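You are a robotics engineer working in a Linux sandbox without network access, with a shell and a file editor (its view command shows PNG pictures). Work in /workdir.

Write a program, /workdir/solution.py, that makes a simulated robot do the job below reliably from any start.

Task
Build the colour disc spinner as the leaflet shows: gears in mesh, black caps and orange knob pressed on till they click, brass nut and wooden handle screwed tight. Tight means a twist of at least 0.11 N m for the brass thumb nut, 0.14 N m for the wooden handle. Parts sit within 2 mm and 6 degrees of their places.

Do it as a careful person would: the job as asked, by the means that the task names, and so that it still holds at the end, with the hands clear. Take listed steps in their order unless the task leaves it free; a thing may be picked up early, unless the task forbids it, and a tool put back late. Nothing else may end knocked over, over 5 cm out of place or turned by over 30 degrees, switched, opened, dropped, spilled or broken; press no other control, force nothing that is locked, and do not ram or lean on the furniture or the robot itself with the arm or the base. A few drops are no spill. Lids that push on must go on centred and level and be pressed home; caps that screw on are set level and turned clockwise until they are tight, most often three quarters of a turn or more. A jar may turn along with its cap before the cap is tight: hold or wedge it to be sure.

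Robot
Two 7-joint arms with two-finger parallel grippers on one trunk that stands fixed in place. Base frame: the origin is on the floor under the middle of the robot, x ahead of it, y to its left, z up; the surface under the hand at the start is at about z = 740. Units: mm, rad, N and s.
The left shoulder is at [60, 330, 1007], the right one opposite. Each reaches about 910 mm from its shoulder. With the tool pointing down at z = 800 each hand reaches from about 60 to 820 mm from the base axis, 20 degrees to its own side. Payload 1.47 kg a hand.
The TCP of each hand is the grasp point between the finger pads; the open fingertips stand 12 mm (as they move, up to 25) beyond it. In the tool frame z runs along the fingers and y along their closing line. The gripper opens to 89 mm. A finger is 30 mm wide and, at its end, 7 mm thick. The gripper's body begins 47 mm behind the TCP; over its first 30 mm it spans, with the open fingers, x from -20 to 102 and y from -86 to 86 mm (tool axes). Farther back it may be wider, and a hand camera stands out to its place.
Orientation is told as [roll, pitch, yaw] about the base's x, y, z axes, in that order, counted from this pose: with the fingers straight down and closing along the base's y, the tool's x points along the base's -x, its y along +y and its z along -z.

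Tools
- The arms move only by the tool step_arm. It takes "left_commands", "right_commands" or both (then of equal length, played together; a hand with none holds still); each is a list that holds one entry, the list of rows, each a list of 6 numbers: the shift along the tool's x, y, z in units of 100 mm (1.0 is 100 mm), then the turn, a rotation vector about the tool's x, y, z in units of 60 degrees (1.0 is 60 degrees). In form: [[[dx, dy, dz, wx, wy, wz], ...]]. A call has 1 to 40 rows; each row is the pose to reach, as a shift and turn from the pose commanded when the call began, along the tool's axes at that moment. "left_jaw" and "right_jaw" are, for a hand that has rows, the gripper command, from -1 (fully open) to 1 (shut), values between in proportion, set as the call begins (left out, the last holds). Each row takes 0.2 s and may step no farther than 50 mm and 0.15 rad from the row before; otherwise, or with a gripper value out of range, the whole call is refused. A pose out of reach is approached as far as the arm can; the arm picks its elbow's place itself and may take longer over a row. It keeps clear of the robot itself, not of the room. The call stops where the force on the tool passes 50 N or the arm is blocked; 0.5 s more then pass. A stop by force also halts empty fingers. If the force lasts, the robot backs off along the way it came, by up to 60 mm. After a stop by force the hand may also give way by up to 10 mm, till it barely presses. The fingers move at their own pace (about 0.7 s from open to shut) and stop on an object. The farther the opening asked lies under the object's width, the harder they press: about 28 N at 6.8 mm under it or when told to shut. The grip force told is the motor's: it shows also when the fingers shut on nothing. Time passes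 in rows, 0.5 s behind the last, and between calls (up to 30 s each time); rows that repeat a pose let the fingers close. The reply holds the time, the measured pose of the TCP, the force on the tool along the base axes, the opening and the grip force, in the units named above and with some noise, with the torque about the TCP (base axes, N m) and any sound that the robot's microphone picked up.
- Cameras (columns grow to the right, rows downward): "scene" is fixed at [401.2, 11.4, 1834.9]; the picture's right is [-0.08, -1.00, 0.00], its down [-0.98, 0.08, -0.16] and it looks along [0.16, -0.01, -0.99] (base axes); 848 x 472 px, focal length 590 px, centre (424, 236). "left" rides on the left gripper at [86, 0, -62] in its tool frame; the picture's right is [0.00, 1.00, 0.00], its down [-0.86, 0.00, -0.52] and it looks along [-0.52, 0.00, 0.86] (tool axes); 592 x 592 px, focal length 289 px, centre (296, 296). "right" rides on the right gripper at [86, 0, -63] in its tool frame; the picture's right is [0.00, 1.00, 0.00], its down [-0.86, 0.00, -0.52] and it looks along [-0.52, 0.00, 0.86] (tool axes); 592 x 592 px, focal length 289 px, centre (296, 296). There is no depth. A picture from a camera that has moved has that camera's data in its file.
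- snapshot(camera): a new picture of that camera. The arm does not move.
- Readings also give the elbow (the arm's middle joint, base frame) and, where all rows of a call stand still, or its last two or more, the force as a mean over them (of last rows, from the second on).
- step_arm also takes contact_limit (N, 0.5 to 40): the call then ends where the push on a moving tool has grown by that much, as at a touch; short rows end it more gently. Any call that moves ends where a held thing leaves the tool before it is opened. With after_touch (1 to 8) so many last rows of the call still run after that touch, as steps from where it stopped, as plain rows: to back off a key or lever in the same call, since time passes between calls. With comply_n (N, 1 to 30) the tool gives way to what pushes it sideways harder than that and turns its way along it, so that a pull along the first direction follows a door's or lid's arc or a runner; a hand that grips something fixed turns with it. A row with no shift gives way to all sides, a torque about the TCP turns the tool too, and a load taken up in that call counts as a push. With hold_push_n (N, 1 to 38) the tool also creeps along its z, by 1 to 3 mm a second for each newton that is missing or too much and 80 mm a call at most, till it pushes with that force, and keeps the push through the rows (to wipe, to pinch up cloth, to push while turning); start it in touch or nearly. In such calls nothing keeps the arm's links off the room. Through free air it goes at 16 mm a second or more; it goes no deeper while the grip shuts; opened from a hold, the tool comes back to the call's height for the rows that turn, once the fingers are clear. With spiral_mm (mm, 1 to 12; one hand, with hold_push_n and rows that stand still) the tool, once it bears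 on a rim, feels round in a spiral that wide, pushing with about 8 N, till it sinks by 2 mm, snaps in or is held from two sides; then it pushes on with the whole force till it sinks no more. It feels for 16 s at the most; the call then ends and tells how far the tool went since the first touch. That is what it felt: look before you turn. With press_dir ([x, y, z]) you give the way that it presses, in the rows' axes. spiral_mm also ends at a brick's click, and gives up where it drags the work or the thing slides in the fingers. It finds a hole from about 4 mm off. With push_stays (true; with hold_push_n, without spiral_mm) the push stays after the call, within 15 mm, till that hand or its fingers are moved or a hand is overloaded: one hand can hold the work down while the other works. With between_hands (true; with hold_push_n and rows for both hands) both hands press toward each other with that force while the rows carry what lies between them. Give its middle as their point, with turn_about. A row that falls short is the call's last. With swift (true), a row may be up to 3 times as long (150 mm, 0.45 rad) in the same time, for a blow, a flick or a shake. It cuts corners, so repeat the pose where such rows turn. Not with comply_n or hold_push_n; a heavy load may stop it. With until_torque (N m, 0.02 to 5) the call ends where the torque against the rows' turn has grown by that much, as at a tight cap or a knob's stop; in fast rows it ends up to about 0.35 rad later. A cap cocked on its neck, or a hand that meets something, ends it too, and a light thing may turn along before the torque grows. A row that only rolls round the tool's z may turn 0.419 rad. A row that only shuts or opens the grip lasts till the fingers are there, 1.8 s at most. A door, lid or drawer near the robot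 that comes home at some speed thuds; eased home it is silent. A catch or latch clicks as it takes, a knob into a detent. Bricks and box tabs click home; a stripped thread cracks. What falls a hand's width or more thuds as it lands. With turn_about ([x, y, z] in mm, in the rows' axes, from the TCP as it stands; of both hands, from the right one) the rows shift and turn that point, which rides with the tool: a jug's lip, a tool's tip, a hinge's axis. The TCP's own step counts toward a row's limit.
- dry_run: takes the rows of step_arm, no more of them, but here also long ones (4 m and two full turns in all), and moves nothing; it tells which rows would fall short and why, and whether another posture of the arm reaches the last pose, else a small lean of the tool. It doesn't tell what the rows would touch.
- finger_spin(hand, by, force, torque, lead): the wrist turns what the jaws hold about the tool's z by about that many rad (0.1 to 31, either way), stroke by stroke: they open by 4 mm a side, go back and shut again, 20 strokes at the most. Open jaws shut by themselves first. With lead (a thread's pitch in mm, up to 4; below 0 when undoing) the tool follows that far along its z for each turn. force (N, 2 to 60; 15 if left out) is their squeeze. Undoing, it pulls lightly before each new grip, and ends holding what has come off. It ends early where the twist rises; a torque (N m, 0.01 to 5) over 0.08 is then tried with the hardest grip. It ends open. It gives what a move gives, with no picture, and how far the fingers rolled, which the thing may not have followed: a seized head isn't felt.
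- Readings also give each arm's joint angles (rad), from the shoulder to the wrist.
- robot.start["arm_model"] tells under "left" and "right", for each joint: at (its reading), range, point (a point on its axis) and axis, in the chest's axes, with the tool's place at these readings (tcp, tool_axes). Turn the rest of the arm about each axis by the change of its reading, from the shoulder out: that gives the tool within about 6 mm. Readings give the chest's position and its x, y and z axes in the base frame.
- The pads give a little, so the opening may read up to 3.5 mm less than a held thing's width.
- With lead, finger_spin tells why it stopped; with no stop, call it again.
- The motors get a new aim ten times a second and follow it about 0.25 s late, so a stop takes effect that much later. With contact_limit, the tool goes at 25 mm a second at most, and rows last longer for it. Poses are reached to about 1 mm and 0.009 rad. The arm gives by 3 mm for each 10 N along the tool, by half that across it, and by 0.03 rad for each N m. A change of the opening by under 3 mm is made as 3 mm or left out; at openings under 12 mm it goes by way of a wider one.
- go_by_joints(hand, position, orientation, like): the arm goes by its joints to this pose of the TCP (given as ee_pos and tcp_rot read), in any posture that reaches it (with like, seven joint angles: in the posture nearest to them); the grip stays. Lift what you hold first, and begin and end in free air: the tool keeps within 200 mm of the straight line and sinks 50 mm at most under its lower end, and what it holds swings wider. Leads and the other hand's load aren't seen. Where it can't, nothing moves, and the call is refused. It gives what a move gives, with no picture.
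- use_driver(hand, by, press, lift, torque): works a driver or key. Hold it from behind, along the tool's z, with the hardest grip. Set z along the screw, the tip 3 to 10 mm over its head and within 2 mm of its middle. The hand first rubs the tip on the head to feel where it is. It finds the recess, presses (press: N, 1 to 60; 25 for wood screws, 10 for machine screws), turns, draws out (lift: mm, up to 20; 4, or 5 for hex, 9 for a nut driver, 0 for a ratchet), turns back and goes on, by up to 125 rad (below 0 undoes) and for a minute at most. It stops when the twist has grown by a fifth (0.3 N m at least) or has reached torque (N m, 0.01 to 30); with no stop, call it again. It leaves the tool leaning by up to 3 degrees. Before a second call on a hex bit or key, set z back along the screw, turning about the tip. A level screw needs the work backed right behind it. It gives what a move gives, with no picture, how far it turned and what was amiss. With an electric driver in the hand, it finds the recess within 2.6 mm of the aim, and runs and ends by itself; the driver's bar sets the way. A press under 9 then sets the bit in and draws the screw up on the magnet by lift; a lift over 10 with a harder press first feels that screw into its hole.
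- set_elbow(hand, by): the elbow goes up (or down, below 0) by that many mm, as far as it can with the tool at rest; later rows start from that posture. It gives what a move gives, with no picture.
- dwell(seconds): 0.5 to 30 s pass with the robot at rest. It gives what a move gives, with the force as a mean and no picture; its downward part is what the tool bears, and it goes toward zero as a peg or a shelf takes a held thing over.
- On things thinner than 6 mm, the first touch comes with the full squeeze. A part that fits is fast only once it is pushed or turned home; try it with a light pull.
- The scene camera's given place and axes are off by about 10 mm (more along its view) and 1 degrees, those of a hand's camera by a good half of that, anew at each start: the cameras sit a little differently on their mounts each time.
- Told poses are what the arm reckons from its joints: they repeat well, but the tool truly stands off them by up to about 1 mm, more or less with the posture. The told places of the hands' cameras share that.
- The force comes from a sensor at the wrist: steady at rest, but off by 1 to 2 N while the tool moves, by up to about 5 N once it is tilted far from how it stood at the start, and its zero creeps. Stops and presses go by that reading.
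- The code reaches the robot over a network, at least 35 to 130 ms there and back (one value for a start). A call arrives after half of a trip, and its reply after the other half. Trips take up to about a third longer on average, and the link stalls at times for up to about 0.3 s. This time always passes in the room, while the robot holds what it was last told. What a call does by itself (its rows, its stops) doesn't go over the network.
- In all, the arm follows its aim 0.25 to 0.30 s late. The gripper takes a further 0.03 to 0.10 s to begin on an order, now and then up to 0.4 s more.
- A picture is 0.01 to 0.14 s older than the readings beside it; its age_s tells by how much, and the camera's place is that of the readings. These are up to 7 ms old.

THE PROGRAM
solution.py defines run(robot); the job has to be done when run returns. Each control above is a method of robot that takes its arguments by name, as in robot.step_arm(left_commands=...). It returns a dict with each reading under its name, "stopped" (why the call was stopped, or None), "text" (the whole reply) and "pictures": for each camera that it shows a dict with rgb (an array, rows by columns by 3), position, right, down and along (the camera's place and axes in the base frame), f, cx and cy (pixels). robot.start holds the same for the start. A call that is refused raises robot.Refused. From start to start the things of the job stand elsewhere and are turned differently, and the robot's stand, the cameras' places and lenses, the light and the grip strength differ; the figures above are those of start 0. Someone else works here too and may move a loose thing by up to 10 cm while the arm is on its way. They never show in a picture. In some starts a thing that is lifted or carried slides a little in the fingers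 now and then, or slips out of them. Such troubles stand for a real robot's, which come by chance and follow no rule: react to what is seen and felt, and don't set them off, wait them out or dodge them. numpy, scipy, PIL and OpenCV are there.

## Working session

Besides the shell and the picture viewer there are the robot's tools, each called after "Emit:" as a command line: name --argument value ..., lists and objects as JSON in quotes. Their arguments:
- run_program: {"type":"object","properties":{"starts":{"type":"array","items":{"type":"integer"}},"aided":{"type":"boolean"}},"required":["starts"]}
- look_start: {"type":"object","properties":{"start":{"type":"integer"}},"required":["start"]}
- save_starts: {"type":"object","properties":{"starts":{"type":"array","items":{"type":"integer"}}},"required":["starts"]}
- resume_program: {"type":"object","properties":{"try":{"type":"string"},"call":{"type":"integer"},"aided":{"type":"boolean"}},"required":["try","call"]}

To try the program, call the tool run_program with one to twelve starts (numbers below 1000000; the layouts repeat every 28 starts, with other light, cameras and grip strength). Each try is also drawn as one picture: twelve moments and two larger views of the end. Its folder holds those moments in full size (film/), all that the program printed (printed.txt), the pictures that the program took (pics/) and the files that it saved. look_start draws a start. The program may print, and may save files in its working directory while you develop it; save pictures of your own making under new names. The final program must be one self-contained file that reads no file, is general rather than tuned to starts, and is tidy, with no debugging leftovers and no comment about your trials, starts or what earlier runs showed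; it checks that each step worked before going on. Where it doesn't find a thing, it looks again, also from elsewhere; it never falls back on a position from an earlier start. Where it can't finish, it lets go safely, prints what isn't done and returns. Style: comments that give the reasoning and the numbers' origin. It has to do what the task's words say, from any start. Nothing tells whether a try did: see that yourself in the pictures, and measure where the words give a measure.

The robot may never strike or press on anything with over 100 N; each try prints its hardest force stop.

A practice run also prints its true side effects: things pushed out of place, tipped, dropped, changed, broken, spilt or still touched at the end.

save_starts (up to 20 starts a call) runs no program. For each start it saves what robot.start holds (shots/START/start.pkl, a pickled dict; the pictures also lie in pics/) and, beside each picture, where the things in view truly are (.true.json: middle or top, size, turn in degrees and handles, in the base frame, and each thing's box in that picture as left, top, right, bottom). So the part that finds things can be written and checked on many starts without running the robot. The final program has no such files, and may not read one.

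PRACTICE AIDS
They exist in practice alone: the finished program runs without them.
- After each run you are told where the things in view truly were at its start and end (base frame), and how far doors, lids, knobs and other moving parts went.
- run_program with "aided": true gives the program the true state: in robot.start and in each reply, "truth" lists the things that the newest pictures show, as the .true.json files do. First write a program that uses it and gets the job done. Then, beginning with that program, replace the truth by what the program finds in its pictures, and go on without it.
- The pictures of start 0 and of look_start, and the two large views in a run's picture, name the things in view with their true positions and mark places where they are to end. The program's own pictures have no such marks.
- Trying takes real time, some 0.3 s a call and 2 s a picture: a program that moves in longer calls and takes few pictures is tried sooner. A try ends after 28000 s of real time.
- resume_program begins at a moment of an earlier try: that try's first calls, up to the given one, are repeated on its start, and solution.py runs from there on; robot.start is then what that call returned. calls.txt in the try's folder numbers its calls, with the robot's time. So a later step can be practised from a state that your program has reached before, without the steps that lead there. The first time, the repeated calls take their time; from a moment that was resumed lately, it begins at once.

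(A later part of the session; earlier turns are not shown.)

```bash
cd /workdir; cat src/40_find.py src/50_hand.py
```

```text
# ---------------------------------------------------------------------------------------------
# Finding things
# ---------------------------------------------------------------------------------------------

class Plan:
    """The pictures redrawn from straight above, on the level plane at height z."""

    def __init__(self, views, middle, spans, step):
        self.step, self.layers = step, []
        x, y = (np.arange(-s, s + step, step) for s in spans)
        self.points = middle + np.stack(np.meshgrid(x, y, 0), -1)[:, :, 0]
        for view in views:
            pixels = view.project(self.points)
            self.layers.append((view, np.float32(pixels), view.sample(pixels, view.open_pixels)))
        self.cover = sum(seen for _, _, seen in self.layers) + 0.2
        self.edges = sum(edge_maps(view.sample(pixels)) * cv2.erode(seen, None)[..., None]
                         for view, pixels, seen in self.layers) / self.cover[..., None]
        # The grey floor beyond the table looks like the tray or the leaflet, so leave it out.
        wood = cv2.erode(np.uint8(self.tint([WOOD]) > 0.4), np.ones((5, 5), np.uint8))
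        self.on_table = np.zeros_like(wood)
        if wood.any():
            cv2.fillConvexPoly(self.on_table, cv2.convexHull(cv2.findNonZero(wood)), 1)

    def tint(self, colours):
        return sum(view.sample(pixels, view.tint(colours)) * seen
                   for view, pixels, seen in self.layers) / self.cover

    def spots(self, kind, count):
        """The likeliest places and yaws for a kind: its colour fills the footprint and ends
        there, and edges run along the footprint's rim."""
        tint = self.tint(kind.colours) * self.on_table
        a, b, corner = kind.footprint
        reach = int((np.hypot(a, b) + 8) / self.step) + 2
        cells = grid((reach, reach, 0), 1).reshape(2 * reach + 1, -1, 3) * self.step
        turns = 1 if a == corner else int(np.pi * np.hypot(a, b) / (2.5 * self.step))
        yaws, scores = np.arange(turns) * np.pi / turns, []
        core = Box(vec(corner - a, corner - b, -1e3), vec(a - corner, b - corner, 1e3))
        for yaw in yaws:
            d = core.distance(cells @ turn(UP * yaw)) - corner
            inside, outside, rim = d < -1, (d > 2) & (d < 10), np.abs(d + 0.01) < self.step / 2
            score = cv2.filter2D(tint, -1, inside / inside.sum() - outside / outside.sum())
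            channel = np.rint(np.arctan2(*np.gradient(d)) * 8 / np.pi) % 8
            for k in range(8):
                share = (rim & (channel == k)) / rim.sum()
                if share.sum() > 0.04:
                    score += cv2.filter2D(self.edges[..., k], -1, share)
            scores.append(score)
        best, yaw = np.max(scores, 0), yaws[np.argmax(scores, 0)]
        peaks = (best == ndimage.maximum_filter(best, int(2 * b / self.step) | 1)) & (self.on_table > 0)
        order = np.argsort(-best[peaks])[:count]
        return list(zip(self.points[peaks][order], yaw[peaks][order]))


class Thing:
    """Something on the table or on the base, where it was last seen."""

    def __init__(self, kind, pose, score=1.0, propped=False):
        self.kind, self.pose, self.score, self.propped = kind, pose, score, propped
        self.mounted = False

    @property
    def middle(self):
        return self.pose @ self.kind.middle

    def distance(self, points):
        return self.kind.shape.distance(self.pose.local(points))

    def outside(self, spot):
        """How far a spot lies outside the thing as seen from above; below 0 inside it."""
        if self.kind.grip_width or self.kind is LEAFLET:
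            return self.distance(at_height(spot, TABLE) + np.arange(0, 40, 1.5)[:, None] * UP).min()
        return (np.abs(self.pose.local(spot)[:2]) - self.kind.footprint[:2]).max()


def in_front(things, centre, reach=150):
    """(shape, pose) of the things near enough to a place to hide a part there."""
    return [(t.kind.shape, t.pose) for t in things if t.distance(centre) < reach]


def find_flat(kind, plan, views, others):
    """Finds a large thing that stands flat on the table, or None."""
    for spot, yaw in plan.spots(kind, 6):
        if kind is LEAFLET and abs(np.sin(yaw)) < 0.7:              # it is set up to be read
            continue
        if all(t.distance(at_height(spot, TABLE + 5)) > 20 for t in others):
            quarters = range(0, 4, 1 if kind is BOARD else 2)       # its outline leaves these open
            poses = [Pose(at_height(spot, TABLE), turn(UP * (yaw + k * np.pi / 2))) for k in quarters]
            return max((settle(kind, p @ LEAFLET_FACE if kind is LEAFLET else p, views, 10)
                        for p in poses), key=lambda t: t.score)
    return None


def settle(kind, pose, views, reach, others=()):
    """Fits a thing that can only slide and turn on the table, up to reach mm off this pose."""
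    starts = [pose.turned(UP * a) for a in np.arange(-reach, reach + 1, 2.5) / 200]
    pose = search(kind.shape, starts, grid((reach, reach, 0), 1.5), views, 1, others)[0]
    result = fit(kind.shape, pose, views, [3, 3, 0.01, 1e-4, 1e-4, 0.05], others=others,
                 slack=0.5 if len(views) > 1 else 0.1)
    return Thing(kind, result.pose, result.score)


def tilted_poses(kind, tilt, along=None):
    """Axes with this tilt, so closely spaced that one of them is within about 2 mm of any other.
    along: the heading of the part's axis, either way, if that is known."""
    size = max(kind.height / 2, kind.footprint[0])
    count = max(1, round(2 * np.pi * np.sin(tilt) * size / 4))
    spins = np.linspace(0, kind.period, 4 if kind is DISC else 3, False) if kind.period else [0]
    return [turn(heading(azimuth + np.pi / 2) * tilt) @ turn(UP * spin)
            for azimuth in np.arange(count) * 2 * np.pi / count for spin in spins
            if along is None or count == 1 or abs(wrap(azimuth - along, np.pi)) < 20 * DEG]


def refine(kind, pose, views, others, propped):
    """Fits a loose part that is within about 3 mm of this pose. On a flat top it can only slide,
    turn and roll."""
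    roll = 0.15 if pose.tilt > 1 else 0.015
    spread = [3, 3, 3, 0.15, 0.15, 0.15] if propped else [3, 3, 0.4, roll, 0.015, 0.15]
    zoom = 280 / min(norm(v.camera.p - pose.p) for v in views)      # pixels a mm
    result = fit(kind.shape, pose, views, spread, (3 * zoom, 2 * zoom, 2, 1.5, 1), others=others, pivot=kind.middle,
                 frame=turn(UP * bearing(pose.axis)), slack=0.5 if len(views) > 1 else 0.1)
    edges = (result.score + result.weakest) / 2
    fill = paint(kind.shape, result.pose, np.zeros((1, 3)), views, kind.colours, others)[0]
    return Thing(kind, result.pose, (edges + fill) / 2 - 0.03 * propped, propped)


def locate(kind, spot, views, things, along=None):
    """The best pose of a loose part near a spot, of all the ways in which it can lie there."""
    views = sorted((v for v in views if v.sees(spot[None], -5)[0]),
                   key=lambda v: norm(v.camera.p - spot))[:4]
    if not views:
        return Thing(kind, Pose(spot), 0.0)
    size = max(kind.height / 2, kind.footprint[0])
    others, shifts = in_front(things, spot, size + 30), grid([18 if kind.height > 25 else 10] * 2 + [0], 2)
    tops = [t for t in things if t.kind in (BOARD, BASE, SHIRT) and t.outside(spot) < 15]
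    levels = [t.pose.p[2] + t.kind.height for t in tops] + [TABLE] * all(
        t.kind is SHIRT or t.outside(spot) > -15 for t in tops)
    ways = [(tilt, level, False) for tilt in kind.tilts for level in levels]
    if any(abs(t.outside(spot)) < size + 5 for t in things):
        ways += [(tilt, min(levels) + rise, True) for tilt in kind.props for rise in (0, 5)]
    found = []
    for tilt, level, propped in ways:
        starts = [Pose(at_height(spot - R @ kind.middle, level - (kind.shape.hull @ R[2]).min()), R)
                  for R in tilted_poses(kind, tilt * DEG, along)]
        for pose in search(kind.shape, starts, shifts, views, 2, others, kind.colours):
            part = refine(kind, pose, views, others, propped)
            # It can neither stick in another thing nor hang in the air beside its support.
            sunk = -min([0] + [t.distance(part.pose @ kind.shape.hull).min() for t in things
                               if t.kind is not SHIRT and t.distance(spot) < 2 * size])
            afloat = level > TABLE + 6 and min(t.outside(part.middle) for t in tops) > 2
            part.score -= 0.04 * max(sunk - 2, 0) + 0.2 * afloat
            found.append(part)
    return max(found, key=lambda t: t.score)


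FOUND = 0.42                     # parts score from 0.45 up, look-alikes under 0.4


def find_parts(kinds, views, things, middle, spans):
    """Seeks loose parts of these kinds in an area, leaving out what is already known."""
    plan, found = Plan(views, at_height(middle, TABLE + 18), spans, 2), []
    for kind in dict.fromkeys(kinds):
        known, tried = things + found, []
        spots = [(spot, yaw) for spot, yaw in plan.spots(kind, 60)
                 if all(t.outside(spot) > 1 for t in known if t.kind not in (BOARD, SHIRT, BASE))]
        for spot, yaw in spots[:8]:
            part = locate(kind, spot, views, known, yaw if kind is HANDLE else None)
            twins = [t for t in tried if norm(t.middle - part.middle) < 12]
            if all(t.score < part.score for t in twins):
                tried = [t for t in tried if t not in twins] + [part]
            if sum(t.score > FOUND + 0.1 for t in tried) >= kinds.count(kind):
                break
        tried.sort(key=lambda t: -t.score)
        found += [t for t in tried[:kinds.count(kind)] if t.score > FOUND]
    return found


def find_furniture(views):
    """The base and the other large things on the table, as far as the pictures show them."""
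    high, low = (Plan(views, vec(600, 0, TABLE + z), (400, 840), 4) for z in (20, 2))
    things = []
    for kind in (BASE, BOARD, BOARD, TRAY, LEAFLET, SHIRT):
        thing = find_flat(kind, low if kind in (LEAFLET, SHIRT) else high, views, things)
        if thing and thing.score > (0.15 if kind is SHIRT else 0.3):    # the shirt's edges are soft
            things.append(thing)
    return things


# ---------------------------------------------------------------------------------------------
# Moving a hand
# ---------------------------------------------------------------------------------------------

class Trouble(Exception):
    """A step did not work out; the message says what was seen or felt."""


def attitude(yaw, lean=0.0):
    """Tool axes with the fingers down. At yaw 0 the camera is on the robot's side of the hand;
    lean swings the fingers toward the heading yaw, which lowers the camera (below 0: raises it)."""
    return turn(UP * yaw) @ turn(-Y * lean) @ DOWN


def swing_and_yaw(R):
    """Splits tool axes into a yaw and, after it, the shortest swing away from straight down."""
    lean = swing(-UP, R[:, 2])
    return lean, bearing((turn(-lean) @ R @ DOWN)[:, 0])


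class Link:
    """The robot, and its newest readings."""

    def __init__(self, robot):
        self.robot, self.readings = robot, robot.start

    def call(self, name, **arguments):
        try:
            reply = getattr(self.robot, name)(**arguments)
        except self.robot.Refused as refusal:
            raise Trouble(f"{name} was refused: {refusal}") from refusal
        if "left_ee_pos" in reply:
            self.readings = reply
        return reply


class Hand:
    def __init__(self, link, name):
        self.link, self.name, self.side = link, name, 1 if name == "left" else -1
        self.shoulder = vec(60, 330 * self.side, 1007)
        self.mount, self.gains = MOUNT, 1.0
        # Rows count from the commanded pose, and the arm settles some 0.3 mm off that, anew at
        # each move. So the commanded pose is tracked (aim), and readings only nudge it.
        self.aim, self.doubt = self.pose, 1.0

    def reading(self, key):
        return np.array(self.link.readings[f"{self.name}_{key}"], float)

    @property
    def pose(self):
        return Pose(self.reading("ee_pos"),
                    Rotation.from_euler("xyz", self.reading("tcp_rot")).as_matrix() @ DOWN)

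    @property
    def gap(self):
        return float(self.reading("finger_gap"))

    @property
    def force(self):
        return self.reading("contact_force")

    def rows(self, poses):
        R = self.aim.R
        return {f"{self.name}_commands": [[
            np.r_[self.aim.local(q.p) / 100, turn_vector(R.T @ q.R) / (60 * DEG)].tolist()
            for q in poses]]}

    def play(self, poses, gap=None, **options):
        """One step_arm call through these poses. Gives why it was stopped, or None."""
        if gap is not None:
            options[f"{self.name}_jaw"] = float(np.clip(1 - 2 * gap / WIDE, -1, 1))
        stopped = self.link.call("step_arm", **self.rows(poses), **options)["stopped"]
        goal, reached = poses[-1], self.pose
        off, askew = reached.p - goal.p, turn_vector(reached.R @ goal.R.T)
        if stopped or "hold_push_n" in options:
            self.aim, self.doubt = reached, 1.0
        elif "out of reach" in self.link.readings["text"] and (norm(off) > 2 or norm(askew) > DEG):
            self.aim, self.doubt, stopped = reached, 1.0, "out of reach"
        elif norm(goal.p - self.aim.p) > 1:
            self.doubt += (norm(goal.p - self.aim.p) / 150) ** 2 + 0.02
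            gain = self.doubt / (self.doubt + 1)
            self.aim, self.doubt = goal.shifted(gain * off).turned(gain * askew), gain
        else:
            self.aim = goal
        return stopped

    def azimuth(self, p):
        return bearing(p - self.shoulder)

    def strain(self, pose):
        """How far the wrist is from the shoulder at this pose (the arm gives 649 mm), and how far
        the last joint is turned (it ends at 175 degrees, where the camera faces the shoulder).
        The wrist's middle lies 247 mm behind the TCP and 76 mm off the tool's axis."""
        x, y, z = (pose.p - self.shoulder) @ pose.R
        return np.hypot(z - 247, np.hypot(x, y) - 76), abs(np.arctan2(y, x))

    def reaches(self, pose):
        """The elbow's place shifts the last joint by up to 20 degrees, less with the arm stretched."""
        stretch, roll = self.strain(pose)
        return stretch < 641 and roll < (165 if stretch > 600 else 155) * DEG

    def path(self, start, goal, step=48.0, wrist=None):
        """Poses on the straight line. The last joint can't pass the yaw at which the camera faces
        the shoulder, so given that joint's angle at the start (wrist), the yaw goes the way round
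        that stays within its range; otherwise it goes the shorter way."""
        (lean0, yaw0), (lean1, yaw1) = swing_and_yaw(start.R), swing_and_yaw(goal.R)
        if wrist is None:
            yaw1 = yaw0 + wrap(yaw1 - yaw0)
        else:
            near = self.azimuth(start.p) + np.pi + self.side * wrist
            middle = self.azimuth(goal.p) + np.pi
            yaw0, yaw1 = near + wrap(yaw0 - near), middle + wrap(yaw1 - middle)
        count = int(np.ceil(max(norm(goal.p - start.p) / step, 1,
                                np.hypot(yaw1 - yaw0, norm(lean1 - lean0)) / 0.1,)))
        return [Pose(start.p + (goal.p - start.p) * t,
                     turn(lean0 + (lean1 - lean0) * t) @ attitude(yaw0 + (yaw1 - yaw0) * t))
                for t in np.arange(1, count + 1) / count]

    def follow(self, poses, gap=None, **options):
        """Plays a path of any length, in calls that each turn by less than half a turn."""
        while poses:
            count = 1
            while (count < min(len(poses), 40)
                   and norm(turn_vector(self.aim.R.T @ poses[count].R)) < 2.6):
                count += 1
            stopped = self.play(poses[:count], gap, **options)
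            if stopped:
                return stopped
            poses = poses[count:]
        return None

    def move(self, goal, gap=None, step=48.0, **options):
        return self.follow(self.path(self.aim, goal, step), gap, **options)

    def shift(self, by, gap=None, step=48.0, **options):
        return self.move(self.aim.shifted(by), gap, step, **options)

    def set_gap(self, gap):
        self.play([self.aim], gap)

    def look(self):
        picture = self.link.call("snapshot", camera=self.name)["pictures"][self.name]
        return View(picture, self.pose, self.gap, self.mount, self.gains)
```

```bash
cd /workdir; cat src/55_room.py src/60_grasp.py dev/build.sh dev/py dev/xb.sh
```

```text
# ---------------------------------------------------------------------------------------------
# Keeping clear of things
# ---------------------------------------------------------------------------------------------

def skin(low, high, spacing):
    """Points all over a box's faces."""
    ticks = [np.linspace(a, b, int(np.ceil((b - a) / spacing)) + 1) for a, b in zip(low, high)]
    points = np.stack(np.meshgrid(*ticks), -1).reshape(-1, 3)
    return points[((points == low) | (points == high)).any(1)]


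@cache
def hand_cloud(gap):
    """Patches of points on the gripper, its camera and the wrist, in the tool frame."""
    boxes = gripper_boxes(gap)
    cloud = [skin(low, high, 4 if high[2] > -10 else 7 if low[2] > -60 else 12)
             for low, high in zip(boxes.low, boxes.high)]
    return cloud + [skin(vec(38, -25, -115), vec(106, 25, -47), 10),
                    skin(vec(-48, -48, -300), vec(48, 48, -160), 16)]


def part_cloud(kind, grip):
    """The same for a part that is held at the pose grip in the tool frame."""
    if kind is BASE:
        return [grip @ skin(vec(x, -60, 0), vec(x + 58, 60, PLATE), 10) for x in range(-145, 145, 58)]
    return [grip @ kind.shape.hull]


def clearance(pose, cloud, things, enough=20.0):
    """The least distance from a cloud at this pose to the table and these things, if it is under
    enough."""
    patches = [pose @ points for points in cloud]
    low, high = np.array([p.min(0) for p in patches]), np.array([p.max(0) for p in patches])
    least = min(enough, low[:, 2].min() - TABLE)
    for thing in things:
        for i in np.flatnonzero(thing.distance((low + high) / 2) - norm(high - low) / 2 < least):
            least = min(least, thing.distance(patches[i]).min())
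    return least


def near(things, spot, reach=330):
    return [t for t in things if t.distance(spot) < reach]


def route(hand, goal, cloud, things):
    """A path through free air: straight if that is clear, else up, over and down, as low as may
    be, and drawing back from the leaflet to turn. None if there is none."""
    start, wrist = hand.aim, hand.reading("joint angles")[6]
    margin = min(clearance(p, cloud, things, 13) for p in (start, goal)) - 1
    level = max(start.p[2], goal.p[2])
    backs = [(0 * X, 0 * X), (flat(goal.p - start.p), 0 * X)]
    backs += [(-a * X, -b * X) for a, b in ((70, 0), (0, 70), (70, 70), (150, 0), (0, 150), (150, 150))]
    for rise, (first, last) in [(None, backs[0])] + [(r, b) for r in (0, 25, 55, 100) for b in backs]:
        up, over = (p if rise is None else Pose(at_height(p.p, level + rise), p.R) for p in (start, goal))
        stops = [start, up, up.shifted(first), over.shifted(last), over, goal]
        legs = [(a, b, wrist if i == 2 else None) for i, (a, b) in enumerate(zip(stops, stops[1:]))
                if i == 2 or norm(a.p - b.p) > 1]
        fine = [p for a, b, w in legs for p in hand.path(a, b, 15, w)]
        if (all(hand.strain(p)[0] < max(644, hand.strain(start)[0] + 1) for p in fine)
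                and all(clearance(p, cloud, near(things, p.p), margin) >= margin for p in fine)):
            return [p for a, b, w in legs for p in hand.path(a, b, 48, w)]
    return None


# ---------------------------------------------------------------------------------------------
# Choosing how to take a part
# ---------------------------------------------------------------------------------------------

STEEPEST = -70 * DEG             # at a lean beyond this the gripper's body nears the table


class Hold:
    """How a part sits between the pads, and what can be done with it so.
    grip: the part's pose in the tool frame. lean: the hand's lean to set it down at; None if it
    can go straight onto the base. cost: 10 for each time it is still to be set down, and less
    than that for a poor hold."""

    def __init__(self, grip, width, lean, cost):
        self.grip, self.width, self.lean, self.cost = grip, width, lean, cost


def set_down(kind, grip, width, slant):
    """The lean at which to set down a part whose top points slant away from the tool's back,
    toward the camera, and how often it is then to be set down in all. None if no lean will do."""
    topples = np.arctan2(kind.footprint[1], kind.height / 2)        # the tilt at which it falls over
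    lying = kind.tilts[1] * DEG if len(kind.tilts) > 1 else np.nan
    for tilt, times in ((0, 1), (lying, 2), (-lying, 2), (np.pi, 3)):
        lean = np.clip(wrap(tilt - slant), STEEPEST, 35 * DEG)
        # Let go within 0.4 of that tilt, it rocks onto its face and stays.
        if abs(wrap(tilt - slant - lean)) < 0.4 * (np.pi / 2 - topples if times == 2 else topples):
            up = attitude(0, lean)[2]
            if (fingertips(width) @ up).min() > (grip @ kind.shape.hull @ up).min() + 1:
                return lean, times
    return None


def fingertips(gap):
    return np.array([(x, s * (gap / 2 + y), pad_end(gap) + 0.8)
                     for x in (-16, 0, 16) for y in (0, 7.5) for s in (1, -1)])


def on_pad(points, width):
    """How far points lie within the pad's outline, whose corners are cut off."""
    x, depth = np.abs(points[..., 0]), pad_end(width) - points[..., 2]
    return np.minimum(np.minimum(15 - x, depth), (depth + 12 - x) / np.sqrt(2))


PAD_PLACES = [(x, depth) for x in (0, -4, 4, -8, 8, -11, 11, -13.5, 13.5)
              for depth in (0.5, 1.5, 2.5, 3.5, 5, 6.5, 8, 10, 12)]


@cache
def side_holds(kind, degrees):
    """Holds on a part's round side, with its axis at this slant in the plane of the pads."""
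    slant, width, holds = degrees * DEG, kind.grip_width, []
    R = turn(-Y * slant) @ DOWN
    length = min(kind.grip_to - kind.grip_from, 24)
    for middle in {kind.grip_to - length / 2, (kind.grip_from + kind.grip_to) / 2}:
        for x, depth in PAD_PLACES:
            grip = Pose(vec(x, 0, pad_end(width) - depth) - R[:, 2] * middle, R)
            within = on_pad(grip @ (np.arange(kind.grip_from + 0.5, kind.grip_to)[:, None] * UP), width)
            contact = np.clip(within / 4, 0, 1).sum()       # mm of line; its outer 4 mm count less
            if contact < 3 or within.max() < 2.4:
                continue
            cost = 20 / min(contact, 20) + abs(x) / 10
            # A part that is screwed on has to lie on the tool's axis.
            if (degrees == 0 and middle - depth - 0.8 > kind.grip_from + 0.5
                    and abs(x) <= (0 if kind in (HANDLE, NUT) else 8)):
                holds.append(Hold(grip, width, None, cost + abs(x) / 4 - middle / 30))
            elif way := set_down(kind, grip, width, slant):
                holds.append(Hold(grip, width, way[0], cost + 10 * way[1] + 8 * abs(wrap(
                    slant + way[0], np.pi / 2))))
    return holds


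def end_holds(kind, lean):
    """Holds on a lying part's two ends."""
    R, holds = turn(-X * np.pi / 2), []
    for x, depth in PAD_PLACES:
        middle = vec(x, 0, pad_end(kind.height) - depth)
        within, up = on_pad(middle, kind.height), attitude(0, lean)[2]
        if within > 1 and (fingertips(kind.height) @ up).min() > middle @ up - kind.grip_width / 2 + 1:
            holds.append(Hold(Pose(middle - R @ kind.middle, R), kind.height, lean, 22 + 6 / min(within, 6)))
    return holds


def ways_to_take(part):
    """(tool pose, hold) for all the ways in which the hand could come at a part from above."""
    kind, poses = part.kind, [part.pose]
    if kind in (WHITE, GREY):                               # either end may go first
        poses.append(part.pose.turned(np.pi * part.pose.R[:, 0], part.middle))
    for pose in poses:
        standing = abs(pose.axis[2]) > 0.9
        level = unit(np.cross(pose.axis, X if standing else UP))
        spins = range(0, 360, 15) if standing else [s + r for s in (0, 180) for r in range(-30, 31, 15)]
        for spin in spins:
            closing = turn(pose.axis * spin * DEG) @ level
            frame = Pose(pose.p, np.c_[np.cross(closing, pose.axis), closing, pose.axis])
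            for degrees in range(-175, 181, 5):
                R = frame.R @ DOWN @ turn(Y * degrees * DEG)
                if R[2, 2] < -np.cos(36 * DEG):
                    yield from ((Pose(frame.p - R @ h.grip.p, R), h) for h in side_holds(kind, degrees))
    if not kind.period and abs(part.pose.axis[2]) < 0.75:
        for pose in (part.pose, part.pose.turned(np.pi * part.pose.R[:, 0], part.middle)):
            down = unit(pose.axis[2] * pose.axis - UP)
            for lean in np.arange(-45, 31, 15) * DEG:
                R = np.c_[np.cross(pose.axis, down), pose.axis, down] @ turn(Y * -lean)
                yield from ((Pose(pose.p - R @ h.grip.p, R), h) for h in end_holds(kind, lean))


def retreat(pose):
    """The way up that runs between the pads."""
    closing = pose.R[:, 1]
    return unit(UP - closing * closing[2])


def choose_grasp(hand, part, things, failed=()):
    """The best (tool pose, hold, opening) to take a part with, or None. failed: tool poses that
    did not work."""
    ways = list(ways_to_take(part))
    close, around = near(things, part.middle, 70), near(things, part.middle)
    tips = np.array([pose @ fingertips(hold.width + 6) for pose, hold in ways])
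    free = np.min([tips[..., 2] - TABLE] + [t.distance(tips) for t in close], (0, 2)) > 0.6
    ranked = []
    for pose, hold in (way for way, ok in zip(ways, free) if ok):
        cost = hold.cost + 2 * angle_between(pose.axis, -UP) + 6 * abs(pose.R[2, 1])
        cost += sum(8 for p in failed if np.trace(p.R.T @ pose.R) > 2.85)   # within 22 degrees
        ranked.append((cost, pose, hold))
    best, least = None, np.inf
    for cost, pose, hold in sorted(ranked, key=lambda r: r[0]):
        if cost > least:
            break
        back = retreat(pose)
        if not (hand.reaches(pose) and hand.reaches(pose.shifted(45 * back))
                and clearance(pose, hand_cloud(hold.width + 2), around, 1) > 0.6):
            continue
        for gap in (min(hold.width + extra, WIDE) for extra in (14, 10, 6)):
            # Heights are well known, so the fingers may come near what is below them.
            room = clearance(pose, hand_cloud(gap), around, 1)
            if room > 0.6:
                room = min(clearance(pose.shifted(d * back), hand_cloud(gap), around, 5)
                           for d in (4.5, 15, 30, 45))
            total = cost + 0.4 * (5 - room) ** 2 + max(hand.strain(pose)[1] - 120 * DEG, 0)
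            if room > 1.2 and total < least:
                best, least = (pose, hold, gap), total
    return best
#!/bin/bash
cd /workdir; cat src/*.py > dev/full.py
#!/bin/bash
cd /workdir; bash dev/build.sh; OPENBLAS_NUM_THREADS=1 PYTHONPATH=/workdir/dev:$PYTHONPATH timeout ${T:-500} python "$@"
#!/bin/bash
cd /workdir; cat src/[1-5]* dev/x2.py - > solution.py
```

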